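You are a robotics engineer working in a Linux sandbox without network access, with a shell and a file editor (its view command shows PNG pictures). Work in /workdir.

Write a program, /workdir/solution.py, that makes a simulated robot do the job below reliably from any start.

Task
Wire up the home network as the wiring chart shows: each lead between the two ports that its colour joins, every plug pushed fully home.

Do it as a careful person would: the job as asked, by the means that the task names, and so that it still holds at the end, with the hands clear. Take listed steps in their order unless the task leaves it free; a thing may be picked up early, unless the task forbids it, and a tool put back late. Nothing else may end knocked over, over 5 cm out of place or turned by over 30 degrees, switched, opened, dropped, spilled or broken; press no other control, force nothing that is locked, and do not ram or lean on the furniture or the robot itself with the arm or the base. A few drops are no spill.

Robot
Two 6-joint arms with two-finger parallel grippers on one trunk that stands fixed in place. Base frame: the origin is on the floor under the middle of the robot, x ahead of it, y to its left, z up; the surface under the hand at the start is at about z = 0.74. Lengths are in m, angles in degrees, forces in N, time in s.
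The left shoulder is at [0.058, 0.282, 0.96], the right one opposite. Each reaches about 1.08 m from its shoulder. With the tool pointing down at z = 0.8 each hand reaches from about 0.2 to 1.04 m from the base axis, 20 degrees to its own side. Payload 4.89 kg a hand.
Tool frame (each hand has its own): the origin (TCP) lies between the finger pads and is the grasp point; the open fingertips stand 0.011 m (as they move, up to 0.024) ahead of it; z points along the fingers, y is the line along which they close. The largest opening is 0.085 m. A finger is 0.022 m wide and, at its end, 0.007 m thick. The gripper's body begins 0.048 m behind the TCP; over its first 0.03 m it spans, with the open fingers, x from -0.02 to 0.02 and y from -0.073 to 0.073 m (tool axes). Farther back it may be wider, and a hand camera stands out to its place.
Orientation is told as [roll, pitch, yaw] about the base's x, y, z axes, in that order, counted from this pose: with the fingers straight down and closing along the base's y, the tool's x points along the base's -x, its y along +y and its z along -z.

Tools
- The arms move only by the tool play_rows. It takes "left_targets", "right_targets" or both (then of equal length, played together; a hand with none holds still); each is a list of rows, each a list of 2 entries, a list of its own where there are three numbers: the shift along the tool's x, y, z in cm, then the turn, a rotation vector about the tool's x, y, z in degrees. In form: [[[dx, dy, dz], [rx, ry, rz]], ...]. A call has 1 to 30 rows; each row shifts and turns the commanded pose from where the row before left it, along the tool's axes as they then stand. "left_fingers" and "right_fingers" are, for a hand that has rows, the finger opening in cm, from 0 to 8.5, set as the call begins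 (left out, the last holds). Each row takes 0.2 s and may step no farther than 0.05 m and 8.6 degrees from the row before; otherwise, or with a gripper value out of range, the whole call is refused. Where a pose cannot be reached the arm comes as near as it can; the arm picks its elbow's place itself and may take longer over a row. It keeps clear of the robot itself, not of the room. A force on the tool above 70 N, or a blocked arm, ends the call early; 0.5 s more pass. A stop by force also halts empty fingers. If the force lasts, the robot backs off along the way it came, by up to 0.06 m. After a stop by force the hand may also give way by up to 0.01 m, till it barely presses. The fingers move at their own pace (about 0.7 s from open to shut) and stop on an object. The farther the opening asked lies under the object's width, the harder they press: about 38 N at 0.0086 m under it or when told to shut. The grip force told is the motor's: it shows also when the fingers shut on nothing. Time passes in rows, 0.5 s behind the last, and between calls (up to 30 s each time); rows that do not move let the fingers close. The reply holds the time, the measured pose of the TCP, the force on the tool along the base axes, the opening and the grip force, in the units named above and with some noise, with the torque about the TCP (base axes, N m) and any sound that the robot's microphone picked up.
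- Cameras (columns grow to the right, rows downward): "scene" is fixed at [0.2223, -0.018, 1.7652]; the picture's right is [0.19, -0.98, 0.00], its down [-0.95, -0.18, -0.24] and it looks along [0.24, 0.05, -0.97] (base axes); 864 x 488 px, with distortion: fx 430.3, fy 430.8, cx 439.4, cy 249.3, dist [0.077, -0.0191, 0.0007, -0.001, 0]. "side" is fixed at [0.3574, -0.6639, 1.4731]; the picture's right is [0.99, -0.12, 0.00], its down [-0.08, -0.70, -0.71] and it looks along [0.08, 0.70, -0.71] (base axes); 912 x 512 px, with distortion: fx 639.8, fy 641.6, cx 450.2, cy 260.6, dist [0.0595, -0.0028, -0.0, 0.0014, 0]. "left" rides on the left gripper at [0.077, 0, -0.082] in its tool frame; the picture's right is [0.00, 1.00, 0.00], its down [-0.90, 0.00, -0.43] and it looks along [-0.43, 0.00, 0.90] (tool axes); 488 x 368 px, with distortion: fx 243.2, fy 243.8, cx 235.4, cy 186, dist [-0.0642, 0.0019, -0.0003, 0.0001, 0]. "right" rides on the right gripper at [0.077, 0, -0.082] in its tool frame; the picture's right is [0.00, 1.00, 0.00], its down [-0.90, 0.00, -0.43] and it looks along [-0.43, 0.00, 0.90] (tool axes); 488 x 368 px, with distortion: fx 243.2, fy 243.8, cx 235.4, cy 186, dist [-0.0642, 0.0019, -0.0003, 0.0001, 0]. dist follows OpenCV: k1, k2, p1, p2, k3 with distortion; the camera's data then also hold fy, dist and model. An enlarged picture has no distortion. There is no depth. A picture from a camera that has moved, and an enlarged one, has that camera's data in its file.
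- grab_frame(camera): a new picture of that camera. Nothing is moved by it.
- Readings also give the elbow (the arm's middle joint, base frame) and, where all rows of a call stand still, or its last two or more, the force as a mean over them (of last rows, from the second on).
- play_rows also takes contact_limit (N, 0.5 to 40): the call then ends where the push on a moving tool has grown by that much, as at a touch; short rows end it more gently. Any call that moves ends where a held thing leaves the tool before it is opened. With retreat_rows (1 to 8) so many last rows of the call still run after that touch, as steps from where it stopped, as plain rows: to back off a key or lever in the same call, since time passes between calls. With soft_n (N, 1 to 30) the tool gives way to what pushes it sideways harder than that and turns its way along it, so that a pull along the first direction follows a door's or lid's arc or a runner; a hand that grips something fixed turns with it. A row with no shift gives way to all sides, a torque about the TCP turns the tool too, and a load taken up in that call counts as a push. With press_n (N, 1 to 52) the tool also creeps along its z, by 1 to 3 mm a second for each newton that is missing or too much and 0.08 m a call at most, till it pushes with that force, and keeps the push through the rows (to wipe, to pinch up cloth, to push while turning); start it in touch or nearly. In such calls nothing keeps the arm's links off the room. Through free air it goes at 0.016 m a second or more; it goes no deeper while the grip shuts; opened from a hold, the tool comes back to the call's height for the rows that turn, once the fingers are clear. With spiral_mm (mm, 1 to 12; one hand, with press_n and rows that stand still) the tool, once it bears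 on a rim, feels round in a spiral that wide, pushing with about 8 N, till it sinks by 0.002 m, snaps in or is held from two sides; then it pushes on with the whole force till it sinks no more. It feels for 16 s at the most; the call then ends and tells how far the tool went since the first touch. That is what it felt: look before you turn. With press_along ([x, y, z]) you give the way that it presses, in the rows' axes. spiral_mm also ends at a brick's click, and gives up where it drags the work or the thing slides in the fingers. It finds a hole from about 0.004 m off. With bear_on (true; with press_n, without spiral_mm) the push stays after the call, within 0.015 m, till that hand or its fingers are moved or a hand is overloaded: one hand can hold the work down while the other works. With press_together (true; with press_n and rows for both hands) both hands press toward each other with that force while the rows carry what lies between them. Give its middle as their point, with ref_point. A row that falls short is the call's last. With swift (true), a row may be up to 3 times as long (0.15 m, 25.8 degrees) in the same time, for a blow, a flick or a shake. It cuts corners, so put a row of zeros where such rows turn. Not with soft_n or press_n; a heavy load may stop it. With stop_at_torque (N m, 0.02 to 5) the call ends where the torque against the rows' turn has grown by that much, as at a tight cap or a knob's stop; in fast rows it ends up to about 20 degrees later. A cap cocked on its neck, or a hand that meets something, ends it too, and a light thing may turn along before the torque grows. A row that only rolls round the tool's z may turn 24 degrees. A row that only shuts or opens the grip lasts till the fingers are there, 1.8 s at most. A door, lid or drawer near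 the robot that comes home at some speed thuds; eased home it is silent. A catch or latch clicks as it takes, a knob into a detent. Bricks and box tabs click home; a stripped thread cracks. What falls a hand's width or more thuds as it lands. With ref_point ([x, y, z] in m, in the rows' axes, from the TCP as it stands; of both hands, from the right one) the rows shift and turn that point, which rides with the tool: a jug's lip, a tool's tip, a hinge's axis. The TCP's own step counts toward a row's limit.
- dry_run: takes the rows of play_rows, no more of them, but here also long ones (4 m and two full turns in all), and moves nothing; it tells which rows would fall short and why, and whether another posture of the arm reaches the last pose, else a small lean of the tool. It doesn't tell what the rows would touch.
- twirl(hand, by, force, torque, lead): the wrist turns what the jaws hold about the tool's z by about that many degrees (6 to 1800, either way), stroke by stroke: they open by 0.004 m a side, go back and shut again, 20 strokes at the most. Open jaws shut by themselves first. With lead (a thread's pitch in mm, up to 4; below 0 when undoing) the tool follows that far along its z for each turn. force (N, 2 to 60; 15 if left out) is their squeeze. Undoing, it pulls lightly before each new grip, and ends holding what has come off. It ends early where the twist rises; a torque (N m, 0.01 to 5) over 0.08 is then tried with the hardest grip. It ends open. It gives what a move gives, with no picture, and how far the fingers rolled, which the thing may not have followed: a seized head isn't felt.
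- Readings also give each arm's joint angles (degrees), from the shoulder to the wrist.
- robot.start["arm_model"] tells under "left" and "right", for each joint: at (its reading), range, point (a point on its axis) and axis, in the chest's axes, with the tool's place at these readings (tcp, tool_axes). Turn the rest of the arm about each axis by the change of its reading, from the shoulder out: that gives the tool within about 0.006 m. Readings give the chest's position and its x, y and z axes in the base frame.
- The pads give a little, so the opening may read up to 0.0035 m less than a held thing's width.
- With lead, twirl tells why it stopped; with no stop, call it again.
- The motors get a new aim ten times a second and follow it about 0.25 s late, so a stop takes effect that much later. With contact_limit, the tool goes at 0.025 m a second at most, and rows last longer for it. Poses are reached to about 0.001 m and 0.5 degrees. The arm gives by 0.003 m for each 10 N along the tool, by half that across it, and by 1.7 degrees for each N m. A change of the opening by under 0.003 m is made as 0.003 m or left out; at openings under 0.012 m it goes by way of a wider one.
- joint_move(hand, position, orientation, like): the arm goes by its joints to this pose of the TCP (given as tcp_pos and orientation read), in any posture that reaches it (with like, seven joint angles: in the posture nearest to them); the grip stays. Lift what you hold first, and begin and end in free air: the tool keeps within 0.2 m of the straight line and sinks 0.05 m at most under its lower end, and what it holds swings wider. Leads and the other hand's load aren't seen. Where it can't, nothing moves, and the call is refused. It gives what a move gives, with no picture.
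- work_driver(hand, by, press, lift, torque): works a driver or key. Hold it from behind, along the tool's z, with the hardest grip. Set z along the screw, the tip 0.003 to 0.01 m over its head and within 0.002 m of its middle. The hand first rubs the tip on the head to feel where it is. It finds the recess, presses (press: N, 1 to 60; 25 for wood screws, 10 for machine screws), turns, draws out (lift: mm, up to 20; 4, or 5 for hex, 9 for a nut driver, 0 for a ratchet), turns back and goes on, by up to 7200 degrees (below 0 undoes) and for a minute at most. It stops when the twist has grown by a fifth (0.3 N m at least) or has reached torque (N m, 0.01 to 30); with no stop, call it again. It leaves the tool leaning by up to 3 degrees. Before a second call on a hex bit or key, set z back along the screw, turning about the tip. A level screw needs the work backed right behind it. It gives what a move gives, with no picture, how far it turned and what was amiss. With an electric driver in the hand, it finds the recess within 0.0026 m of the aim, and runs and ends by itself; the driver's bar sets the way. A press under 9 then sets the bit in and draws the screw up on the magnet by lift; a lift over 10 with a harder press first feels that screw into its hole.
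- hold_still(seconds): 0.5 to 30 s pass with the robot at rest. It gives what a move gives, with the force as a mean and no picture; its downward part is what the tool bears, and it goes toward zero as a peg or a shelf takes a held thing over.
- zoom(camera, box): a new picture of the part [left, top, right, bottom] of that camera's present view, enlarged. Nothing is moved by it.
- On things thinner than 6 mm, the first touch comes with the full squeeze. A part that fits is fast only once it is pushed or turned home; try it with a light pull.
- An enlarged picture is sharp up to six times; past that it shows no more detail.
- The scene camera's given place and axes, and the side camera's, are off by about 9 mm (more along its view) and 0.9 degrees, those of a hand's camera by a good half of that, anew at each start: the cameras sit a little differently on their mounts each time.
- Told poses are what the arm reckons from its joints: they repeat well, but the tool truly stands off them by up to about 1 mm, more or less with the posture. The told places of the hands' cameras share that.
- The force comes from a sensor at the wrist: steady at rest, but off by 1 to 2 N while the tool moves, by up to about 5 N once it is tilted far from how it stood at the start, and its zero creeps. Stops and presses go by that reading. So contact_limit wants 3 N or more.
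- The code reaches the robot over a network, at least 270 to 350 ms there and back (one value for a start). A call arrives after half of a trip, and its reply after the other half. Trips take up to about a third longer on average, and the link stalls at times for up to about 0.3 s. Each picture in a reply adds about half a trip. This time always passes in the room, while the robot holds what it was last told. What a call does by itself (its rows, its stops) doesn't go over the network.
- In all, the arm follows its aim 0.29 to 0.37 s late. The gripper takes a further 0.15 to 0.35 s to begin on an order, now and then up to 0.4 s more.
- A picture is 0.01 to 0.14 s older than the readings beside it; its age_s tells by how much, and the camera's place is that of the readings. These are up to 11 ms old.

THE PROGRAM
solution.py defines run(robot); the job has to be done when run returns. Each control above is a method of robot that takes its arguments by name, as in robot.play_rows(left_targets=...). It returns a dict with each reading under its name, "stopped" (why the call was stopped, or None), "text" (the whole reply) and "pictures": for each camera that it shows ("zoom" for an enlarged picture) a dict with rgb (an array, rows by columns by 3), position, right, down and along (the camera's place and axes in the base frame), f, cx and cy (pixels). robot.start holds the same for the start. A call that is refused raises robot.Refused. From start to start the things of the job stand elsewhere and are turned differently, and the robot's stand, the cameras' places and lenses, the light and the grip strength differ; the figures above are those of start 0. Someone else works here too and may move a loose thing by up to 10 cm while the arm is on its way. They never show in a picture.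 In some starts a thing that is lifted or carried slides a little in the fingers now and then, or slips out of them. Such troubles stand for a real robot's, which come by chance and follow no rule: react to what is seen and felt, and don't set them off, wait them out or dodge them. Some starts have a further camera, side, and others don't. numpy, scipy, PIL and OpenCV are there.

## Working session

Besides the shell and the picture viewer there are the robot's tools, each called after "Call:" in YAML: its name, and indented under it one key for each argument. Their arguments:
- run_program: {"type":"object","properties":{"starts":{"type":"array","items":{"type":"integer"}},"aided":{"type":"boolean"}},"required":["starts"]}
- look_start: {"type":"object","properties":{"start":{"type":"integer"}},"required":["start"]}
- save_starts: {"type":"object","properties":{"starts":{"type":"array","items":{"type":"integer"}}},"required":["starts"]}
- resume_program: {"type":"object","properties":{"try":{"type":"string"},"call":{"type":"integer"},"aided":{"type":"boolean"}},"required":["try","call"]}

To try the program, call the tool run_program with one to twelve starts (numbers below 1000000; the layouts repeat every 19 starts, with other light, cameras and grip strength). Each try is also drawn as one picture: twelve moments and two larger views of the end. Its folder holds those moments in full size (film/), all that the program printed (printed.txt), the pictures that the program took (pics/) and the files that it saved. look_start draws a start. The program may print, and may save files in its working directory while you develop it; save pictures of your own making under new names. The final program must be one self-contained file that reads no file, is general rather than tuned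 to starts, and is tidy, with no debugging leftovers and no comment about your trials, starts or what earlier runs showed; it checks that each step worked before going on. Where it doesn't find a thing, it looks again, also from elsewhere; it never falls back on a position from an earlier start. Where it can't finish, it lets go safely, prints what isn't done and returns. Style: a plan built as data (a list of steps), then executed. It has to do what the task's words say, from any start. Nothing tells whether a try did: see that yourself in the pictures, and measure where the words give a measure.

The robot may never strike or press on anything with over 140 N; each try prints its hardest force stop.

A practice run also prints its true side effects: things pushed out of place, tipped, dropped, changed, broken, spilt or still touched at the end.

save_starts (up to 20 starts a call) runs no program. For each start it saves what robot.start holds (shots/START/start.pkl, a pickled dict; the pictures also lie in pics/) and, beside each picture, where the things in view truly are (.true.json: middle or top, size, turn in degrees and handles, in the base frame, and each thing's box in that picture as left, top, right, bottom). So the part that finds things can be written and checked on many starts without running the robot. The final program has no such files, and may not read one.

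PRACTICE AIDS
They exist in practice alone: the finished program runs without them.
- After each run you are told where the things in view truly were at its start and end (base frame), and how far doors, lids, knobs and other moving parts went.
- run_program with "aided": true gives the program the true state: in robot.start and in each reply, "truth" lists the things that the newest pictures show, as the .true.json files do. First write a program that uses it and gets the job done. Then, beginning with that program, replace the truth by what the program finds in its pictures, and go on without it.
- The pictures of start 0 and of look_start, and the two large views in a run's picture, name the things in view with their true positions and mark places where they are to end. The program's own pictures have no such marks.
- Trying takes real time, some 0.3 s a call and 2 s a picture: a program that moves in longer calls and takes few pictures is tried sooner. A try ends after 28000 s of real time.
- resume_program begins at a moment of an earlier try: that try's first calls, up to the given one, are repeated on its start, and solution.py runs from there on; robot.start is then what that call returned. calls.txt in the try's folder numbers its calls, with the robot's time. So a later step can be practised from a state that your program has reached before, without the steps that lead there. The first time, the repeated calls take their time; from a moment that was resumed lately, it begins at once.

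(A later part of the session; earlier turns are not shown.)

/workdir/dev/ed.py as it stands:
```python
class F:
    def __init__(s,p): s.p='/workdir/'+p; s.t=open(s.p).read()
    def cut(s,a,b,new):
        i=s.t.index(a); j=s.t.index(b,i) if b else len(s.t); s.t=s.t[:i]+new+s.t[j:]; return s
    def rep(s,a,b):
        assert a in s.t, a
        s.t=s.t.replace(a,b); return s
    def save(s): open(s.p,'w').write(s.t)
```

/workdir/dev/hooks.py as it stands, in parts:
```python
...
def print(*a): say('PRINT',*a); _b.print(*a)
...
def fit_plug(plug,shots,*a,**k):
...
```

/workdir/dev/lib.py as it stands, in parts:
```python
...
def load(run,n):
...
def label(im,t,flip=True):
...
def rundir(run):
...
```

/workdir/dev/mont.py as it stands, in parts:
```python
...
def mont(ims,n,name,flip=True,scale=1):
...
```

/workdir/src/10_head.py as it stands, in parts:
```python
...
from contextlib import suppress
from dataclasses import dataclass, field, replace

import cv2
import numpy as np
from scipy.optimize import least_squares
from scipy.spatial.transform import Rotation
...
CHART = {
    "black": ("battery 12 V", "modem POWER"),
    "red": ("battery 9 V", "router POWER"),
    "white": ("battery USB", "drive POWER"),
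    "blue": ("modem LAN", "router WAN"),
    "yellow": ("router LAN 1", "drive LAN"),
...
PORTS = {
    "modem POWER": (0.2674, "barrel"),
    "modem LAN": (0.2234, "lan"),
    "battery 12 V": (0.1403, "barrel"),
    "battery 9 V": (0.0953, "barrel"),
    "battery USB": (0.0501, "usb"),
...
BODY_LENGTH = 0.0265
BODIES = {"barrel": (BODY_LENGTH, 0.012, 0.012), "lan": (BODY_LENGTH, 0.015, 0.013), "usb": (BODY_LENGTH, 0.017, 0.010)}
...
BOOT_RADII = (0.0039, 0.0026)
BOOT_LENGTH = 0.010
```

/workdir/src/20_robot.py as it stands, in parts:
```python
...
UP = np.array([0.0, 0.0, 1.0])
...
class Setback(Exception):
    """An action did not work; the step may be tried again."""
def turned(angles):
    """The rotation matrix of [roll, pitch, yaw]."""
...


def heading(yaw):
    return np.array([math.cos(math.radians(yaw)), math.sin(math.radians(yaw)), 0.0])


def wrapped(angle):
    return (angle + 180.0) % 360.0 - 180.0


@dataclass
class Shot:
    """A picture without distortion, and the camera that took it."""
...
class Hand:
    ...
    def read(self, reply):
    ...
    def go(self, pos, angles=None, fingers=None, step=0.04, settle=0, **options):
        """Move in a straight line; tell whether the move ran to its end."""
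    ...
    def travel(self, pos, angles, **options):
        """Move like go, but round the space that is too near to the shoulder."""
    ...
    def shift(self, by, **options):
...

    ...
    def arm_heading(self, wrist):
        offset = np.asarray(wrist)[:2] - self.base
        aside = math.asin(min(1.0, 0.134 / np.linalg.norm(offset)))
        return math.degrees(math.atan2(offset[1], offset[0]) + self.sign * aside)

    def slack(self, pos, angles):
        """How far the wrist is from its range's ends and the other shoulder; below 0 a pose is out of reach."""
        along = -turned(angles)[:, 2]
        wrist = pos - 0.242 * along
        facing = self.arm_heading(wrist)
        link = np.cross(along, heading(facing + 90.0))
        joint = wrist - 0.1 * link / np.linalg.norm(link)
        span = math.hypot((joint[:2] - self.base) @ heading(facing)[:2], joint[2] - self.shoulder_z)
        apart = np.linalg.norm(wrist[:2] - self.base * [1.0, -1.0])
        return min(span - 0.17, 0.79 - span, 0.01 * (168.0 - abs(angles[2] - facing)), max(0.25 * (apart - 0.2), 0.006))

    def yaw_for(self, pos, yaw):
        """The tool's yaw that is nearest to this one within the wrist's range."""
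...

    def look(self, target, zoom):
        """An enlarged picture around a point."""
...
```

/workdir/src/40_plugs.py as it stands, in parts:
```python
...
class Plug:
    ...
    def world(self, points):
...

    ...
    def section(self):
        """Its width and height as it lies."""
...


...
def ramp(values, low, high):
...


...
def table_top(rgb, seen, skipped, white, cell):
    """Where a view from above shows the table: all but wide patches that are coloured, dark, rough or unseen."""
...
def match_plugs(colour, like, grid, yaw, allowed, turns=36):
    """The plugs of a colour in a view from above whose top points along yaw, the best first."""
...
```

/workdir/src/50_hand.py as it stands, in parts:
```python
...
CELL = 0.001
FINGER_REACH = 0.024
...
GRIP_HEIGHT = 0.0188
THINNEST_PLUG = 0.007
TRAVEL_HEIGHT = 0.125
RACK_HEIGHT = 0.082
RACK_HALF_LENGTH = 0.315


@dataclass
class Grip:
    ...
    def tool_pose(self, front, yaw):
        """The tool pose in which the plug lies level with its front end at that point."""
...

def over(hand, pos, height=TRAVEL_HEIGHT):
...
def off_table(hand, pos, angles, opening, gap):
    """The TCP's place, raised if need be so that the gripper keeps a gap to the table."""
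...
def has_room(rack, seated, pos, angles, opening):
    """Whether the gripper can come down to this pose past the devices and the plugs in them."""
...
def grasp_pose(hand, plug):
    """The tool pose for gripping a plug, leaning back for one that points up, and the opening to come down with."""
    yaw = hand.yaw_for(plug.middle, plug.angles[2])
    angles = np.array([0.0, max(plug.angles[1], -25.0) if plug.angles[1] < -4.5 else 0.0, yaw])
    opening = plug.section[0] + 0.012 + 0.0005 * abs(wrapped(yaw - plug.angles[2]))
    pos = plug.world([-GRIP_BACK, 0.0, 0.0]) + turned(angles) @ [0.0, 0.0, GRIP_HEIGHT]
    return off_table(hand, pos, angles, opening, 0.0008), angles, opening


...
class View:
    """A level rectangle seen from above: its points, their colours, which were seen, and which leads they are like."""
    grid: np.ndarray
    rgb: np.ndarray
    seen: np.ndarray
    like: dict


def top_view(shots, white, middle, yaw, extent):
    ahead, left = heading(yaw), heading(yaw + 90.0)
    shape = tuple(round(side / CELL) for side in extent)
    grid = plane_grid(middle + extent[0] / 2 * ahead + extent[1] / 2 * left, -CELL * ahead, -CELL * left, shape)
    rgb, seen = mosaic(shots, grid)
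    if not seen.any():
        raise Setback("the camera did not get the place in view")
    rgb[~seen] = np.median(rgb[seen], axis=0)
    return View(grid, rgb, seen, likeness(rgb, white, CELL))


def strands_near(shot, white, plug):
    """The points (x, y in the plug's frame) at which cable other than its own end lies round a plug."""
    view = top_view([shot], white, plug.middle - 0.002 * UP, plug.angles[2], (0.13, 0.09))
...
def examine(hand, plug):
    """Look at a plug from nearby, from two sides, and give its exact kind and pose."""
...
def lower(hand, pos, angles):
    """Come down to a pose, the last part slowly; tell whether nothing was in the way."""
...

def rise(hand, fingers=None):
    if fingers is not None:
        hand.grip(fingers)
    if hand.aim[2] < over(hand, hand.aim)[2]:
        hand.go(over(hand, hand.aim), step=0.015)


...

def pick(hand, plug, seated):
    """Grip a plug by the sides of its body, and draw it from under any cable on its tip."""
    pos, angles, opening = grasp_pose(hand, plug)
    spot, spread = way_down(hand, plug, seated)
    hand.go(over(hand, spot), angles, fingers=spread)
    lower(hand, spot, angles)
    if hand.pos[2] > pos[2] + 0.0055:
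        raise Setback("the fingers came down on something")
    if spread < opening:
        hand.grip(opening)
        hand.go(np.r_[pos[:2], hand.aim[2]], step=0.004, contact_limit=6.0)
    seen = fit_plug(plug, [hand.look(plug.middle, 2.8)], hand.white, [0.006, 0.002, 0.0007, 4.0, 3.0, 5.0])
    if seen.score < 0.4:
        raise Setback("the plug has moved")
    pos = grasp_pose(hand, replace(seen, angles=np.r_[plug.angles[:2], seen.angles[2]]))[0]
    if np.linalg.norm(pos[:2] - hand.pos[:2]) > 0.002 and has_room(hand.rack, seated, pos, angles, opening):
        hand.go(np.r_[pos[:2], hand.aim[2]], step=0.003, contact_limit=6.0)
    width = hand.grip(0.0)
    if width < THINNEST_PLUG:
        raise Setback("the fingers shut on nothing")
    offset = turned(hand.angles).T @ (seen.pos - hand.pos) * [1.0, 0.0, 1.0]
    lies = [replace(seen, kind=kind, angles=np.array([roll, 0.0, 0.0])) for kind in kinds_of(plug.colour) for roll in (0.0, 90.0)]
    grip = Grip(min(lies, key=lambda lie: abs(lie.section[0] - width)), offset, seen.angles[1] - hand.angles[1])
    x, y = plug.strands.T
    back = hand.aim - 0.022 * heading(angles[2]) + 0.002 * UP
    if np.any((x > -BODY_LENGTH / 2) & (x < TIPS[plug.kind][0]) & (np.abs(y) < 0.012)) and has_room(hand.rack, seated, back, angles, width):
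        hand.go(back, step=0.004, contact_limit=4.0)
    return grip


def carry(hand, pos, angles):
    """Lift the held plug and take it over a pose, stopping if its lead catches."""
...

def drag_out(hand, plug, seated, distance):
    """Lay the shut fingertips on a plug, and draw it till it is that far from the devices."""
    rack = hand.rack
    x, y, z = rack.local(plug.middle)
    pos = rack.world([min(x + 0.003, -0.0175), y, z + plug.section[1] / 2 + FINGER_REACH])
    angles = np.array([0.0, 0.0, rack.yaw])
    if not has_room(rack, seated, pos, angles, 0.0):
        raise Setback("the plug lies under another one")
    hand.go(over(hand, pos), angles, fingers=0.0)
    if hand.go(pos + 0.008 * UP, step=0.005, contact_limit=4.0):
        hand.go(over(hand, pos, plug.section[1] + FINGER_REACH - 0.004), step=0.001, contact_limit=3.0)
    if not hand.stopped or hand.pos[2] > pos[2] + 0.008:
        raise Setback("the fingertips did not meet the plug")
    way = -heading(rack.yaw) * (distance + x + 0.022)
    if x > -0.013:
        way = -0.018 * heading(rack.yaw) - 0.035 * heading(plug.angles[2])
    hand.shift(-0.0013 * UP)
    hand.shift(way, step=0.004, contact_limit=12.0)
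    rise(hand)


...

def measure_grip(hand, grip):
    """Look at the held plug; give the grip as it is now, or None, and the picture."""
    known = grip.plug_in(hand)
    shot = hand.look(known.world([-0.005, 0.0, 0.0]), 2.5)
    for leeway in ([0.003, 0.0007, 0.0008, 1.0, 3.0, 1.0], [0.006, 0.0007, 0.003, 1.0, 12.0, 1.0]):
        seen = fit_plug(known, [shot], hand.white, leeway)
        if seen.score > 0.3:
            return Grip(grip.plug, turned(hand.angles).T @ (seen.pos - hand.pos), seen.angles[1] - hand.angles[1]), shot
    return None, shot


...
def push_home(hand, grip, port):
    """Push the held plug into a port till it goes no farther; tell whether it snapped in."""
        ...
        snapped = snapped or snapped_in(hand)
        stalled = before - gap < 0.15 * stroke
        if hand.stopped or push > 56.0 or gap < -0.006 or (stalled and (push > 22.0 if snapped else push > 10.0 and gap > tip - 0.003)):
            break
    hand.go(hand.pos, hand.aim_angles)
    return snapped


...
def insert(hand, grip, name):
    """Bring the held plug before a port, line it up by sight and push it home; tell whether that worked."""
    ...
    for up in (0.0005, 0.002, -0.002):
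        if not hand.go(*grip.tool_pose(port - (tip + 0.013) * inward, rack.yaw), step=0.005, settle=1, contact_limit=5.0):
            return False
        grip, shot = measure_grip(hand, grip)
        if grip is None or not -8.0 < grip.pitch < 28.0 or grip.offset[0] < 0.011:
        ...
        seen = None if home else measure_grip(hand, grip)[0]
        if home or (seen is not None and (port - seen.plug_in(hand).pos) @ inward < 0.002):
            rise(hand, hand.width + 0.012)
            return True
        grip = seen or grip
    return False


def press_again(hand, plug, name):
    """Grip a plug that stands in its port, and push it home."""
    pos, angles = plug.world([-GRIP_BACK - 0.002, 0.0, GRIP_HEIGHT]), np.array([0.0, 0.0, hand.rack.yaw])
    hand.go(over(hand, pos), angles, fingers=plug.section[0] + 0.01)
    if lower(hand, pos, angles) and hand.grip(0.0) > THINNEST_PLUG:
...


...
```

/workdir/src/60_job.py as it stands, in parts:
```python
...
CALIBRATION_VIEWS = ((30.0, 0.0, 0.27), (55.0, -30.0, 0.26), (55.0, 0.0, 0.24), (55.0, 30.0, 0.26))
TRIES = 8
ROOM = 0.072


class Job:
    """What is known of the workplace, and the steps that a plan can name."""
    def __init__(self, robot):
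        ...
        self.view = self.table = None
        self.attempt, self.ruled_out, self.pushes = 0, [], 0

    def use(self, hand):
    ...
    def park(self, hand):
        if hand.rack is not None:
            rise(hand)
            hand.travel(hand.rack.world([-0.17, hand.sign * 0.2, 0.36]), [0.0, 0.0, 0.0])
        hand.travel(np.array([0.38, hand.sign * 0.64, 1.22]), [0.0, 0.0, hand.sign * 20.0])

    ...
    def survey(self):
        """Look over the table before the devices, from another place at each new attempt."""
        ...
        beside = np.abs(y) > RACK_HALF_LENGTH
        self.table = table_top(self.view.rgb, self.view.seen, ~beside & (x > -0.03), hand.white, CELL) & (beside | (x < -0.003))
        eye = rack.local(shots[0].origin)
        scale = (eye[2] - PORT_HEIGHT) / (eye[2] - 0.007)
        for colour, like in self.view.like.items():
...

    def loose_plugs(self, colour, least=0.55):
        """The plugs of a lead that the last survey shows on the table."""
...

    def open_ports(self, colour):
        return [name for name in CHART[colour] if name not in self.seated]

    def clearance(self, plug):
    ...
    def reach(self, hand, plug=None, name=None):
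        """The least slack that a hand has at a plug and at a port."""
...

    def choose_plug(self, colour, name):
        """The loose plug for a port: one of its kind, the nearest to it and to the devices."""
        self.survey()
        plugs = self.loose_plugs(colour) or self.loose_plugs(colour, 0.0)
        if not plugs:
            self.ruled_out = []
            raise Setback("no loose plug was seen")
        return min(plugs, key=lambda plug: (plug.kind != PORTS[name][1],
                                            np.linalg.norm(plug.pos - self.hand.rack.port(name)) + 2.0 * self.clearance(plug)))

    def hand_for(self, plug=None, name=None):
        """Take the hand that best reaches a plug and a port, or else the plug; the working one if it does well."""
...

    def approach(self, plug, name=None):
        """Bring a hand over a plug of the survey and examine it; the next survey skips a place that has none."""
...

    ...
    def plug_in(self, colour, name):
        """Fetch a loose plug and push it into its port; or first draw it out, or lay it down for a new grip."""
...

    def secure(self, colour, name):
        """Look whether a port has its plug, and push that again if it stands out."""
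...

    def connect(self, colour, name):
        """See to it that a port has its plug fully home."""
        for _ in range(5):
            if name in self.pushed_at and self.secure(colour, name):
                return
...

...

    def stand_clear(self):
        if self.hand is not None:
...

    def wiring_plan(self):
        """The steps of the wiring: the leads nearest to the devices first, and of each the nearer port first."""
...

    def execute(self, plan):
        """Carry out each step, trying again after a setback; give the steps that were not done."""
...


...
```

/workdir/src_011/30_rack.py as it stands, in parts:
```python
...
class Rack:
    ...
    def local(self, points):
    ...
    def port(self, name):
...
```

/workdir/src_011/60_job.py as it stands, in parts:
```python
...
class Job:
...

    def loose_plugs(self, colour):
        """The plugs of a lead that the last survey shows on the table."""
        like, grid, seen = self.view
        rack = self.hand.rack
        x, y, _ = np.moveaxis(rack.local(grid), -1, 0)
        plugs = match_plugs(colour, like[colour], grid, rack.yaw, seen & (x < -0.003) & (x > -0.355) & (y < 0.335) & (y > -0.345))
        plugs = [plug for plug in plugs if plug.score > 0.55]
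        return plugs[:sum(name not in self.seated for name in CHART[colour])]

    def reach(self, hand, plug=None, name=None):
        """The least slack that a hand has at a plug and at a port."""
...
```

View /workdir/view/show.png

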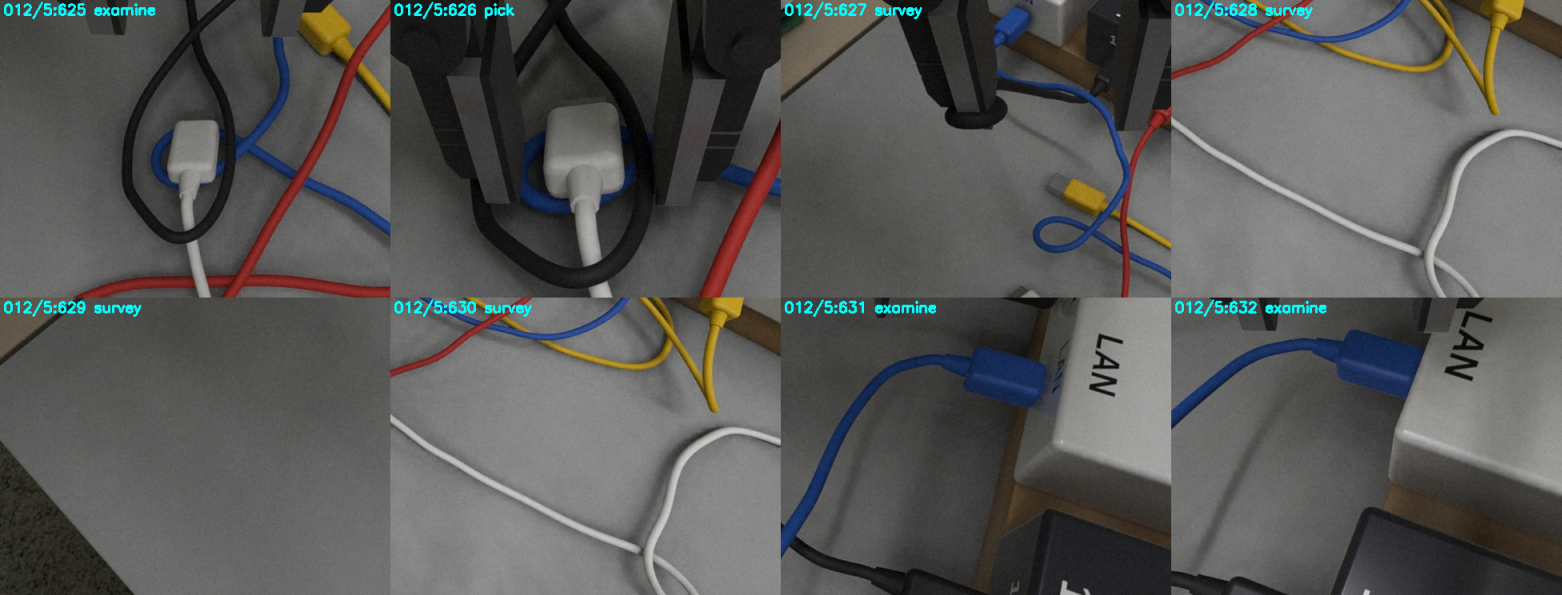

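```bash
cd /workdir; rm -rf src_012; cp -r src src_012; python - <<'E'
exec(open('dev/ed.py').read())
f=F('src/20_robot.py')
f.cut('def heading(yaw):','def wrapped','''def heading(yaw):
    angle = np.radians(yaw)
    return np.stack([np.cos(angle), np.sin(angle), np.zeros_like(angle)], axis=-1)


def bearing(vector):
    return math.degrees(math.atan2(vector[1], vector[0]))


''')
f.rep('''        return math.degrees(math.atan2(offset[1], offset[0]) + self.sign * aside)''','''        return bearing(offset) + self.sign * math.degrees(aside)''')
f.rep('max(0.25 * (apart - 0.2), 0.006))','0.25 * (apart - 0.21))')
f.save()
f=F('src/10_head.py')
f.rep('''from dataclasses import dataclass, field, replace
''','''from dataclasses import dataclass, field, replace
from itertools import combinations, permutations
''').rep('''from scipy.optimize''','''from scipy.ndimage import map_coordinates
from scipy.optimize''').rep('''BOOT_LENGTH = 0.010
''','''BOOT_LENGTH = 0.010
LEAD_LENGTH = 0.47
''').save()

f=F('src/50_hand.py')
f.rep('''THINNEST_PLUG = 0.007
TRAVEL_HEIGHT = 0.125
''','''THINNEST_PLUG = 0.007
THINNEST_CABLE = 0.0008
CABLE_OPENING = 0.013
CABLE_STEP = 0.005
TRAVEL_HEIGHT = 0.125
CLEAR_HEIGHT = 0.3
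''')
f.rep('''    opening = plug.section[0] + 0.012 + 0.0005''','''    opening = plug.section[0] + 0.010 + 0.0005''')
f.rep('''    like: dict


def top_view''','''    like: dict

    @property
    def cables(self):
        return np.maximum.reduce(list(self.like.values()))

    def pixels(self, points):
        """The rows and columns of points."""
        corner = self.grid[0, 0]
        return (points - corner) @ np.array([self.grid[1, 0] - corner, self.grid[0, 1] - corner]).T / CELL ** 2

    def sample(self, image, points):
        return map_coordinates(image, np.moveaxis(self.pixels(points), -1, 0), order=1)


def top_view''')
f.cut('def rise(hand','def pick(','''def rise(hand, fingers=None, height=TRAVEL_HEIGHT):
    """Lift the empty hand; if a loop of cable holds a finger, follow its pull till it slips off."""
    if fingers is not None:
        hand.grip(fingers)
    idle = hand.force
    for _ in range(6):
        goal = over(hand, hand.aim, height)
        if hand.aim[2] > goal[2] - 0.002 or hand.go(goal, step=0.015, contact_limit=6.0):
            return
        hand.shift(0.04 * heading(bearing(hand.force - idle)) - 0.01 * UP, step=0.01, contact_limit=8.0)
    raise Setback("a finger is caught in a lead")


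def crowded(plug, opening):
    """Whether other cable lies where the fingers would close on a plug."""
    x, y = plug.strands.T
    return np.sum((x > -BODY_LENGTH - 0.004) & (x < -0.002) & (np.abs(y) < opening / 2 + 0.006)) > 15


''')
f.cut('''    spot, spread = way_down''','''    seen = fit_plug(plug, [hand.look(plug.middle, 2.8)]''','''    hand.go(over(hand, pos), angles, fingers=opening)
    lower(hand, pos, angles)
    if hand.pos[2] > pos[2] + 0.0055:
        raise Setback("the fingers came down on something")
''')
f.cut('def drag_out(','def measure_grip','''def drag_pose(rack, plug):
    """The tool pose in which the shut fingertips lie on a plug."""
    x, y, z = rack.local(plug.middle)
    return rack.world([min(x + 0.003, -0.0175), y, z + plug.section[1] / 2 + FINGER_REACH]), np.array([0.0, 0.0, rack.yaw])


def drag_out(hand, plug, distance):
    """Lay the shut fingertips on a plug, and draw it till it is that far from the devices."""
    rack = hand.rack
    pos, angles = drag_pose(rack, plug)
    hand.go(over(hand, pos), angles, fingers=0.0)
    if hand.go(pos + 0.008 * UP, step=0.005, contact_limit=4.0):
        hand.go(over(hand, pos, plug.section[1] + FINGER_REACH - 0.004), step=0.001, contact_limit=3.0)
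    if not hand.stopped or hand.pos[2] > pos[2] + 0.008:
        raise Setback("the fingertips did not meet the plug")
    depth = rack.local(plug.middle)[0]
    way = -heading(rack.yaw) * (distance + depth + 0.022)
    if depth > -0.013:
        way = -0.018 * heading(rack.yaw) - 0.035 * heading(plug.angles[2])
    hand.shift(-0.0013 * UP)
    hand.shift(way, step=0.004, contact_limit=12.0)
    rise(hand)


def follow_cable(view, plug):
    """Points along a plug's cable, from its boot on, found by keeping the best of many smooth paths."""
    like = cv2.GaussianBlur(np.maximum(view.like[plug.colour], 0.4 * view.cables), (0, 0), 0.001 / CELL)
    bends = np.arange(-30.0, 31.0, 6.0)
    paths = plug.world([[-BODY_LENGTH - BOOT_LENGTH, aside, 0.0] for aside in (-0.002, 0.0, 0.002)])[:, None]
    yaws, merits = np.full(3, plug.angles[2] + 180.0), np.zeros(3)
    for _ in range(40):
        ways = (yaws[:, None] + bends).ravel()
        ends = np.repeat(paths[:, -1], len(bends), axis=0) + CABLE_STEP * heading(ways)
        gains = (merits[:, None] - (bends / 36.0) ** 2).ravel() + view.sample(like, ends)
        order = np.argsort(-gains)
        distinct = np.unique(np.round(np.c_[ends[order] / 0.0015, ways[order] / 12.0]), axis=0, return_index=True)[1]
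        kept = order[np.sort(distinct)[:300]]
        paths, yaws, merits = np.concatenate([paths[kept // len(bends)], ends[kept, None]], axis=1), ways[kept], gains[kept]
    return paths[0]


@dataclass
class Hold:
    """A place at which to grip a plug's cable: the tool's pose, the yaw away from the plug, and how far off that is."""
    pos: np.ndarray
    angles: np.ndarray
    away: float
    length: float


def cable_holds(hand, view, plug, path, seated):
    """The places at which a hand can grip a plug's cable; those near the plug and clear of other cable first."""
    under_fingers = [[x, side * y, 0.0] for x in np.linspace(-0.014, 0.014, 15) for y in (0.006, 0.008, 0.01, 0.012, 0.014) for side in (-1, 1)]
    cables, holds = view.cables, []
    for index in range(3, len(path) - 2):
        away = bearing(path[index + 2] - path[index - 2])
        facing = hand.arm_heading(path[index])
        hold = Hold(over(hand, path[index], FINGER_REACH + 0.0008), np.array([0.0, 0.0, facing + wrapped(2.0 * (away - facing)) / 2.0]),
                    away, BODY_LENGTH / 2 + BOOT_LENGTH + index * CABLE_STEP)
        own = view.sample(view.like[plug.colour], path[index - 2:index + 3]).mean()
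        crowding = view.sample(cables, path[index] + under_fingers @ turned(hold.angles).T).mean()
        if own > 0.5 and hand.slack(hold.pos, hold.angles) > 0.015 and has_room(hand.rack, seated, hold.pos, hold.angles, CABLE_OPENING):
            holds.append((crowding + 0.1 * (1.0 - own) + 0.6 * abs(hold.length - 0.05), index, hold))
    return [hold for _, _, hold in sorted(holds)]


def tug(hand, colour, hold, pos, angles):
    """Grip a plug's cable, and draw the plug after the hand to that pose."""
    hand.travel(over(hand, hold.pos), hold.angles, fingers=CABLE_OPENING, settle=1)
    ground = over(hand, hold.pos, 0.004)
    view = top_view([hand.look(ground, 2.8)], hand.white, ground, hold.angles[2], (0.09, 0.09))
    offsets = np.linspace(-0.008, 0.008, 17)
    across, along = (np.outer(offsets, heading(hold.angles[2] + turn)) for turn in (90.0, 0.0))
    ridge = view.sample(cv2.GaussianBlur(view.like[colour], (0, 0), 0.0015 / CELL), ground + across[:, None] + along).mean(axis=1)
    if ridge.max() < 0.4:
        raise Setback("the cable is not where it seemed to lie")
    spot = hold.pos + across[np.argmax(ridge - 20.0 * np.abs(offsets))]
    hand.go(over(hand, spot))
    lower(hand, spot, hold.angles)
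    if hand.pos[2] > spot[2] + 0.006:
        raise Setback("the fingers came down on something")
    if hand.grip(0.0) < THINNEST_CABLE:
        raise Setback("the fingers shut on nothing")
    if hand.go(np.r_[hand.aim[:2], pos[2]] + 0.015 * heading(hold.away), step=0.005, contact_limit=5.0):
        hand.go(pos, angles, step=0.01, contact_limit=5.0)
    rise(hand, CABLE_OPENING + 0.005)


def put_down(hand, grip, place, roll):
    """Lay the held plug on the table at a place, rolled by so much."""
    angles = np.array([roll, -np.clip(grip.pitch, -10.0, 25.0), hand.yaw_for(place.pos, place.angles[2])])
    pos = over(hand, place.pos, grip.plug.section[1] / 2 + 0.001) - turned(angles) @ grip.offset
    pos = off_table(hand, pos, angles, hand.width + 0.012, 0.002)
    carry(hand, pos, angles)
    lower(hand, pos, angles)
    rise(hand, hand.width + 0.012)


''')
f.cut('''        stalled = before''','''    hand.go(hand.pos, hand.aim_angles)''','''        on_face = push > 10.0 and gap > tip - 0.003 and before - gap < 0.15 * stroke
        if hand.stopped or on_face or push > (25.0 if snapped else 56.0) or gap < -0.006:
            break
''')
f.cut('''        if not hand.go(*grip.tool_pose(port - (tip + 0.013)''','''        grip, shot = measure_grip(hand, grip)''','''        if not hand.go(*grip.tool_pose(port - (tip + 0.013) * inward, rack.yaw), step=0.005, settle=1, contact_limit=6.0):
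            if (port - grip.plug_in(hand).pos) @ inward > tip - 0.002:
                return False
            break
''')
f.cut('''        if home or (seen is not None''','def press_again','''        if home or (seen is not None and (port - seen.plug_in(hand).pos) @ inward < 0.002):
            break
        grip = seen or grip
    else:
        hand.shift(-0.025 * inward, step=0.005, contact_limit=25.0)
        return False
    rise(hand, hand.width + 0.012)
    return True


''')
f.save()

f=F('src/60_job.py')
f.rep('''TRIES = 8
''','''TRIES = 8
MOVES = 10
''')
f.rep('''        self.attempt, self.ruled_out, self.pushes = 0, [], 0
''','''        self.attempt, self.pushes = 0, 0
        self.ruled_out, self.moves, self.tugged_at = [], [], []
''')
f.rep('''            rise(hand)
            hand.travel(hand.rack.world([-0.17''','''            rise(hand, height=CLEAR_HEIGHT)
            hand.travel(hand.rack.world([-0.17''')
f.rep('''        rise(hand)
        hand.travel(rack.world([-0.19, hand.sign * (0.04 + aside), 0.47]), [0.0, 2.0, rack.yaw], fingers=0.03, settle=2)
''','''        rise(hand, height=CLEAR_HEIGHT)
        if not hand.travel(rack.world([-0.19, hand.sign * (0.04 + aside), 0.47]), [0.0, 2.0, rack.yaw], fingers=0.03, settle=2):
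            raise Setback("the hand did not get over the table")
''')
f.rep('''        self.table = table_top(self.view.rgb, self.view.seen, ~beside & (x > -0.03), hand.white, CELL) & (beside | (x < -0.003))
''','''        table = table_top(self.view.rgb, self.view.seen, ~beside & (x > -0.03), hand.white, CELL)
        self.table = np.where(beside, table, np.logical_or.accumulate(table[::-1])[::-1] & (x < -0.003))
''')
f.cut('    def loose_plugs(','    def open_ports','''    def loose_plugs(self, colour):
        """The plugs of a lead that the last survey shows on the table; doubtful ones only if there are no others."""
        plugs = match_plugs(colour, self.view.like[colour], self.view.grid, self.hand.rack.yaw, self.table)
        plugs = [plug for plug in plugs if not self.is_ruled_out(plug)] or plugs
        return [plug for plug in plugs if plug is plugs[0] or plug.score > max(0.55, plugs[0].score - 0.4)][:len(self.open_ports(colour))]

    def is_ruled_out(self, plug):
        return any(np.linalg.norm(plug.middle - spot) < 0.015 for spot in self.ruled_out)

''')
f.cut('    def choose_plug(','    def hand_for','''    def choose_plug(self, colour, name):
        """The loose plug for a port: one of its kind, with room to grip it, and near."""
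        self.survey()
        plugs, rack = self.loose_plugs(colour), self.hand.rack
        if not plugs:
            raise Setback("no loose plug was seen")
        return min(plugs, key=lambda plug: (plug.kind != PORTS[name][1], not has_room(rack, self.seated, *grasp_pose(self.hand, plug)),
                                            np.linalg.norm(plug.pos - rack.port(name)) + 2.0 * self.clearance(plug)))

''')
f.cut('    def approach(','    def secure(','''    def clear_places(self, plug, path, name):
        """Places on the table at which a hand could fetch a plug for a port, the bare and near ones first.

        The plug and a path of its cable don't count as in the way.
        """
        view = self.view
        bare = (self.table & (view.cables < 0.6)).astype(np.uint8)
        for points, wide in ((plug.world([[0.008, 0.0, 0.0], [-BODY_LENGTH, 0.0, 0.0]]), 0.022), (path, 0.008)):
            cv2.polylines(bare, [view.pixels(points)[:, ::-1].astype(np.int32)], False, 1, round(wide / CELL))
        room = CELL * cv2.distanceTransform(bare & self.table, cv2.DIST_L2, 3)[::10, ::10].ravel()
        spots = view.grid[::10, ::10].reshape(-1, 3)
        worth = 12.0 * np.minimum(room, 0.032) - np.linalg.norm(spots - plug.middle, axis=1)
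        for index in np.argsort(-worth):
            place = replace(plug, pos=spots[index], angles=np.array([0.0, 0.0, self.hand.rack.yaw]))
            if room[index] > 0.0 and self.clearance(place) > 0.13 and max(self.reach(hand, place, name) for hand in self.hands.values()) > 0.02:
                yield spots[index]

    def drag(self, plug, _name):
        drag_out(self.hand, plug, max(ROOM, self.clearance(plug) + 0.015))

    def tug(self, plug, name):
        """Draw a plug by its cable to a clear place."""
        hand, rack = self.hand, self.hand.rack
        path = follow_cable(self.view, plug)
        anchors = [rack.port(port) for port in self.seated.intersection(CHART[plug.colour])]
        holds = [hold for hold in cable_holds(hand, self.view, plug, path, self.seated)
                 if all(np.linalg.norm(hold.pos - spot) > 0.015 for spot in self.tugged_at)]
        for hold in holds[:6]:
            for spot in self.clear_places(plug, path[:round(hold.length / CABLE_STEP) + 6], name):
                way = bearing(spot - plug.middle)
                turn = wrapped(way - hold.away)
                pos, angles = over(hand, spot + hold.length * heading(way), FINGER_REACH + 0.018), hold.angles + [0.0, 0.0, turn]
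                if (np.linalg.norm(spot - plug.middle) > 0.06 and abs(turn) < 75.0 and hand.slack(pos, angles) > 0.015
                        and self.view.sample(self.table, pos[None])[0] and rack.local(pos)[0] < -0.11
                        and all(np.linalg.norm(pos - anchor) < LEAD_LENGTH - hold.length - 0.08 for anchor in anchors)):
                    self.tugged_at.append(hold.pos)
                    tug(hand, plug.colour, hold, pos, angles)
                    return
        raise Setback("there is no way to draw the plug by its cable")

    def fetch(self, plug, name):
        """Pick up a plug and push it into its port; or else lay it down for a new grip."""
        hand = self.hand
        grip = pick(hand, plug, self.seated)
        name = min(self.open_ports(plug.colour), key=lambda port: (PORTS[port][1] != grip.plug.kind, port != name))
        square = PORTS[name][1] == grip.plug.kind and abs(hand.width - BODIES[grip.plug.kind][1]) < 0.0009
        if square and self.reach(hand, name=name) > 0.005:
            self.pushed_at.add(name)
            self.pushes += 1
            if insert(hand, grip, name):
                self.seated.add(name)
                return
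        roll, yaw = (55.0 * (-1.0) ** len(self.moves), hand.rack.yaw) if grip.plug.on_side else (0.0, plug.angles[2])
        for spot in self.clear_places(plug, follow_cable(self.view, plug)[:10], name):
            place = replace(plug, pos=spot + 0.01 * heading(yaw), angles=np.array([0.0, 0.0, yaw]))
            if self.reach(hand, place) > 0.015:
                put_down(hand, grip, place, roll)
                return
        raise Setback("there is no place to lay the plug")

    def moves_for(self, plug):
        """What can be done with a plug, the most promising first."""
        rack = self.hand.rack
        pos, angles, opening = grasp_pose(self.hand, plug)
        if plug.strands is None:
            return [self.tug]
        if not has_room(rack, self.seated, pos, angles, opening):
            return [self.drag, self.tug] if has_room(rack, self.seated, *drag_pose(rack, plug), 0.0) else [self.tug]
        return [self.tug, self.fetch] if crowded(plug, opening) or plug.angles[1] > 25.0 else [self.fetch, self.tug]

    def advance(self, colour, name):
        """Bring a loose plug into its port, or to where it is easier to grip; no move is made three times running."""
        plug = self.choose_plug(colour, name)
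        hand = self.hand_for(plug, name)
        if self.reach(hand, plug) > 0.005 and not self.is_ruled_out(plug):
            self.ruled_out.append(plug.middle)
            plug = examine(hand, plug)
        self.ruled_out = []
        move = min(self.moves_for(plug), key=lambda move: self.moves[-2:] == [move, move])
        self.moves.append(move)
        move(plug, name)

''')
f.cut('''        for _ in range(5):
            if name in self.pushed_at''','    def stand_clear','''        while not (name in self.pushed_at and self.secure(colour, name)):
            if len(self.moves) >= MOVES:
                raise Setback("the plug is not in yet")
            self.advance(colour, name)

    def let_go(self):
        """Set down what the working hand holds, away from the devices, and lift the hand clear."""
        hand = self.hand
        if hand is not None and hand.rack is not None:
            if THINNEST_CABLE < hand.width < 0.024 and hand.squeeze > 5.0:
                hand.shift(-max(0.0, 0.13 + hand.rack.local(hand.aim)[0]) * heading(hand.rack.yaw), step=0.005, contact_limit=6.0)
                lower(hand, off_table(hand, over(hand, hand.aim, 0.0), hand.aim_angles, 0.03, 0.003), hand.aim_angles)
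            rise(hand, hand.width + 0.012 if hand.squeeze > 5.0 else None)

''')
f.cut('    def wiring_plan(','    def execute(','''    def hindrance(self, colour, start, plug):
        """How much a lead, brought from start and seated, is likely to be in the way of a plug."""
        rack = self.hand.rack
        ports = np.array([rack.port(name) for name in CHART[colour]])
        middle, out = ports.mean(axis=0), -heading(rack.yaw)
        sag = math.sqrt(LEAD_LENGTH ** 2 - np.sum((ports[0] - ports[1]) ** 2)) / 2
        corners = np.r_[ports, ports + 0.08 * out, [middle + (sag + 0.02) * out, middle + sag * heading(bearing(start - middle))]]
        inside = cv2.pointPolygonTest(cv2.convexHull(np.float32(corners[:, :2])), tuple(plug.middle[:2]), True)
        return ramp(inside, -0.04, 0.02) + 0.5 * ramp(-self.clearance(plug), -0.11, -0.05) - 0.1 * self.clearance(plug)

    def wiring_plan(self):
        """The steps of the wiring: the leads in the order in which they least cover each other's plugs."""
        rack = self.hand.rack
        plugs = {colour: self.loose_plugs(colour) for colour in CHART}
        starts = {colour: plugs[colour][0].pos if plugs[colour] else rack.origin for colour in CHART}
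        costs = {(first, later): sum(self.hindrance(first, starts[first], plug) for plug in plugs[later]) for first, later in permutations(CHART, 2)}
        order = min(permutations(CHART), key=lambda order: sum(costs[pair] for pair in combinations(order, 2)))
        return [("connect", colour, name) for colour in order for name in sorted(
            CHART[colour], key=lambda name: (PORTS[name][1] == "barrel", np.linalg.norm(rack.port(name) - starts[colour])))]

''')
f.rep('''            self.ruled_out = []
            for self.attempt''','''            self.ruled_out, self.moves, self.tugged_at = [], [], []
            for self.attempt''')
f.save()
E
cat > dev/fake.py <<'E'
exec(open('/workdir/dev/lib.py').read())
import types
_st=pickle.load(open('/workdir/shots/0/start.pkl','rb'))
def job_at(run,n,seated=(),side=None):
    """A Job as it stood after the survey ending at picture n"""
    ds=[load(run,k) for k in range(n-3,n+1)]; it=iter(ds)
    j=Job(types.SimpleNamespace(start=_st)); j.seated=set(seated)
    for h in j.hands.values():
        h.rack=ds[0]['rack']; h.white=ds[0]['white']; h.aim=np.array([0,0,2.]); h.travel=lambda *a,**k:1; h.look=lambda *a:next(it)['shot']
    j.hand=j.hands[side or ds[0]['side']]; j.park=lambda h:None
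    j.survey(); return j
def px(j,p): return tuple(int(round(v)) for v in j.view.pixels(np.asarray(p))[::-1])
E
cat > dev/t_order.py <<'E'
exec(open('/workdir/dev/fake.py').read())
for run in sys.argv[1:]:
    j=job_at(run,24); pl=j.wiring_plan()
    plugs={c:j.loose_plugs(c) for c in CHART}; o=[s[1] for s in pl[::2]]
    print(run,o,[(a[:3],b[:3],round(float(v),1)) for a,b in combinations(o,2) if (v:=sum(j.hindrance(a,plugs[a][0].pos,p) for p in plugs[b]))>0.15])
E
python dev/t_order.py 012/1 012/3 012/4 012/5 012/6 012/7 011/0 011/11 011/15 010/9 009/2
```

```text
012/1 ['yellow', 'blue', 'white', 'black', 'red'] [('yel', 'blu', 1.2)]
012/3 ['blue', 'red', 'yellow', 'black', 'white'] [('blu', 'yel', 1.6), ('blu', 'bla', 0.3), ('red', 'yel', 0.8)]
012/4 ['red', 'yellow', 'blue', 'white', 'black'] [('red', 'yel', 0.4), ('yel', 'blu', 0.2)]
012/5 ['yellow', 'black', 'blue', 'white', 'red'] [('yel', 'blu', 2.0)]
012/6 ['blue', 'yellow', 'black', 'red', 'white'] [('blu', 'yel', 0.5)]
012/7 ['yellow', 'blue', 'white', 'black', 'red'] []
011/0 ['yellow', 'blue', 'white', 'black', 'red'] [('yel', 'blu', 1.7), ('yel', 'red', 1.0)]
011/11 ['black', 'blue', 'yellow', 'red', 'white'] [('bla', 'blu', 1.0), ('bla', 'yel', 0.8)]
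011/15 ['black', 'blue', 'yellow', 'white', 'red'] [('bla', 'blu', 0.6), ('bla', 'yel', 0.2)]
010/9 ['red', 'yellow', 'blue', 'black', 'white'] [('red', 'yel', 0.8), ('yel', 'blu', 1.4)]
009/2 ['yellow', 'blue', 'black', 'white', 'red'] [('yel', 'blu', 1.7)]
```

```bash
cd /workdir; python - <<'E'
exec(open('dev/ed.py').read())
f=F('src/60_job.py')
f.rep('''        return ramp(inside, -0.04, 0.02) + 0.5 * ramp(-self.clearance(plug), -0.11, -0.05) - 0.1 * self.clearance(plug)
''','''        covered, cramped = ramp(inside, -0.04, 0.02), ramp(-self.clearance(plug), -0.11, -0.05)
        return covered + cramped * (0.5 + 2.5 * covered) - 0.1 * self.clearance(plug)
''').save()
E
python dev/t_order.py 012/1 012/3 012/4 012/5 012/6 012/7 011/0 011/11 011/15 010/9 009/2
cat > dev/t_tug.py <<'E'
# usage: t_tug.py run:n:colour[,colour] ...
exec(open('/workdir/dev/fake.py').read())
ims=[]; got=[]
def tug(hand,colour,hold,pos,angles): got.append((hold,pos,angles))
for a in sys.argv[1:]:
    run,n,cs=a.split(':'); n=int(n)
    seated=set()
    for l in open(rundir(run)+'/out.txt'):
        import re
        m=re.search(r' p(\d+)\] +insert \w+ (.*) -> True',l)
        if m and int(m[1])<n: seated.add(m[2])
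    j=job_at(run,n,seated); im=np.clip(j.view.rgb*1.3,0,255).astype('u1'); im[~j.table]//=2
    for c in cs.split(','):
        for p in j.loose_plugs(c):
            name=j.open_ports(c)[0]; t=time.time(); j.hand_for(p,name); got.clear(); j.tugged_at=[]
            for q in follow_cable(j.view,p): cv2.circle(im,px(j,q),1,(255,0,255),-1)
            cv2.circle(im,px(j,p.middle),3,(0,255,0),-1)
            try: j.tug(p,name)
            except Setback as e: print(a,c,e); continue
            h,pos,ang=got[0]; way=bearing(pos-p.middle)
            for s in(-1,1): cv2.line(im,px(j,h.pos+s*0.01*heading(h.angles[2]+90)+0.011*heading(h.angles[2])),px(j,h.pos+s*0.01*heading(h.angles[2]+90)-0.011*heading(h.angles[2])),(0,255,255),5)
            cv2.arrowedLine(im,px(j,h.pos),px(j,pos),(0,255,0),2,tipLength=0.1); cv2.circle(im,px(j,pos-h.length*heading(way)),14,(0,255,0),2)
            print(a,c,j.hand.side,round(h.length,3),round(time.time()-t,2))
    ims.append(label(im[:,60:-60],a,False))
mont(ims,3,'/workdir/view/show.png',False,0.78)
E
python dev/t_tug.py 012/6:56:blue 012/6:95:blue 012/5:47:yellow,black 012/5:623:white,yellow 012/3:24:white,red,black 012/1:92:black 012/4:56:blue,red 012/4:34:yellow 012/1:77:blue,black
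```

```text
012/1 ['yellow', 'blue', 'white', 'black', 'red'] [('yel', 'blu', 1.2)]
012/3 ['red', 'yellow', 'black', 'blue', 'white'] [('red', 'yel', 0.8), ('yel', 'blu', 2.0)]
012/4 ['red', 'yellow', 'blue', 'white', 'black'] [('red', 'yel', 0.4), ('yel', 'blu', 0.2)]
012/5 ['yellow', 'black', 'blue', 'white', 'red'] [('yel', 'blu', 2.0)]
012/6 ['blue', 'yellow', 'black', 'red', 'white'] [('blu', 'yel', 0.5)]
012/7 ['yellow', 'blue', 'white', 'black', 'red'] []
011/0 ['yellow', 'blue', 'white', 'black', 'red'] [('yel', 'blu', 3.6), ('yel', 'red', 1.0)]
011/11 ['black', 'blue', 'yellow', 'red', 'white'] [('bla', 'blu', 1.0), ('bla', 'yel', 0.8)]
011/15 ['black', 'blue', 'yellow', 'white', 'red'] [('bla', 'blu', 0.6), ('bla', 'yel', 0.3)]
010/9 ['red', 'yellow', 'blue', 'black', 'white'] [('red', 'yel', 0.8), ('yel', 'blu', 1.5)]
009/2 ['yellow', 'blue', 'black', 'white', 'red'] [('yel', 'blu', 1.7)]
012/6:56:blue blue left 0.108 0.33
012/6:56:blue blue left 0.088 0.28
012/6:95:blue blue left 0.068 0.27
012/5:47:yellow,black yellow right 0.068 0.29
012/5:47:yellow,black black right 0.038 0.36
012/5:47:yellow,black black right 0.048 0.27
012/5:623:white,yellow white left 0.088 0.33
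012/5:623:white,yellow yellow right 0.053 0.36
012/3:24:white,red,black white right 0.048 0.32
012/3:24:white,red,black white right 0.048 0.33
012/3:24:white,red,black red right 0.048 0.33
012/3:24:white,red,black red right 0.053 0.32
012/3:24:white,red,black black right 0.078 0.34
012/3:24:white,red,black black left 0.048 0.31
012/1:92:black black left 0.038 0.32
012/1:92:black black left 0.043 0.35
012/4:56:blue,red blue left 0.108 0.36
012/4:56:blue,red blue left 0.068 0.36
012/4:56:blue,red red left 0.063 0.34
012/4:56:blue,red red left 0.053 0.29
012/4:34:yellow yellow left 0.048 0.28
012/4:34:yellow yellow left 0.048 0.24
012/1:77:blue,black blue left 0.048 0.38
012/1:77:blue,black black left 0.048 0.32
012/1:77:blue,black black left 0.048 0.32
```

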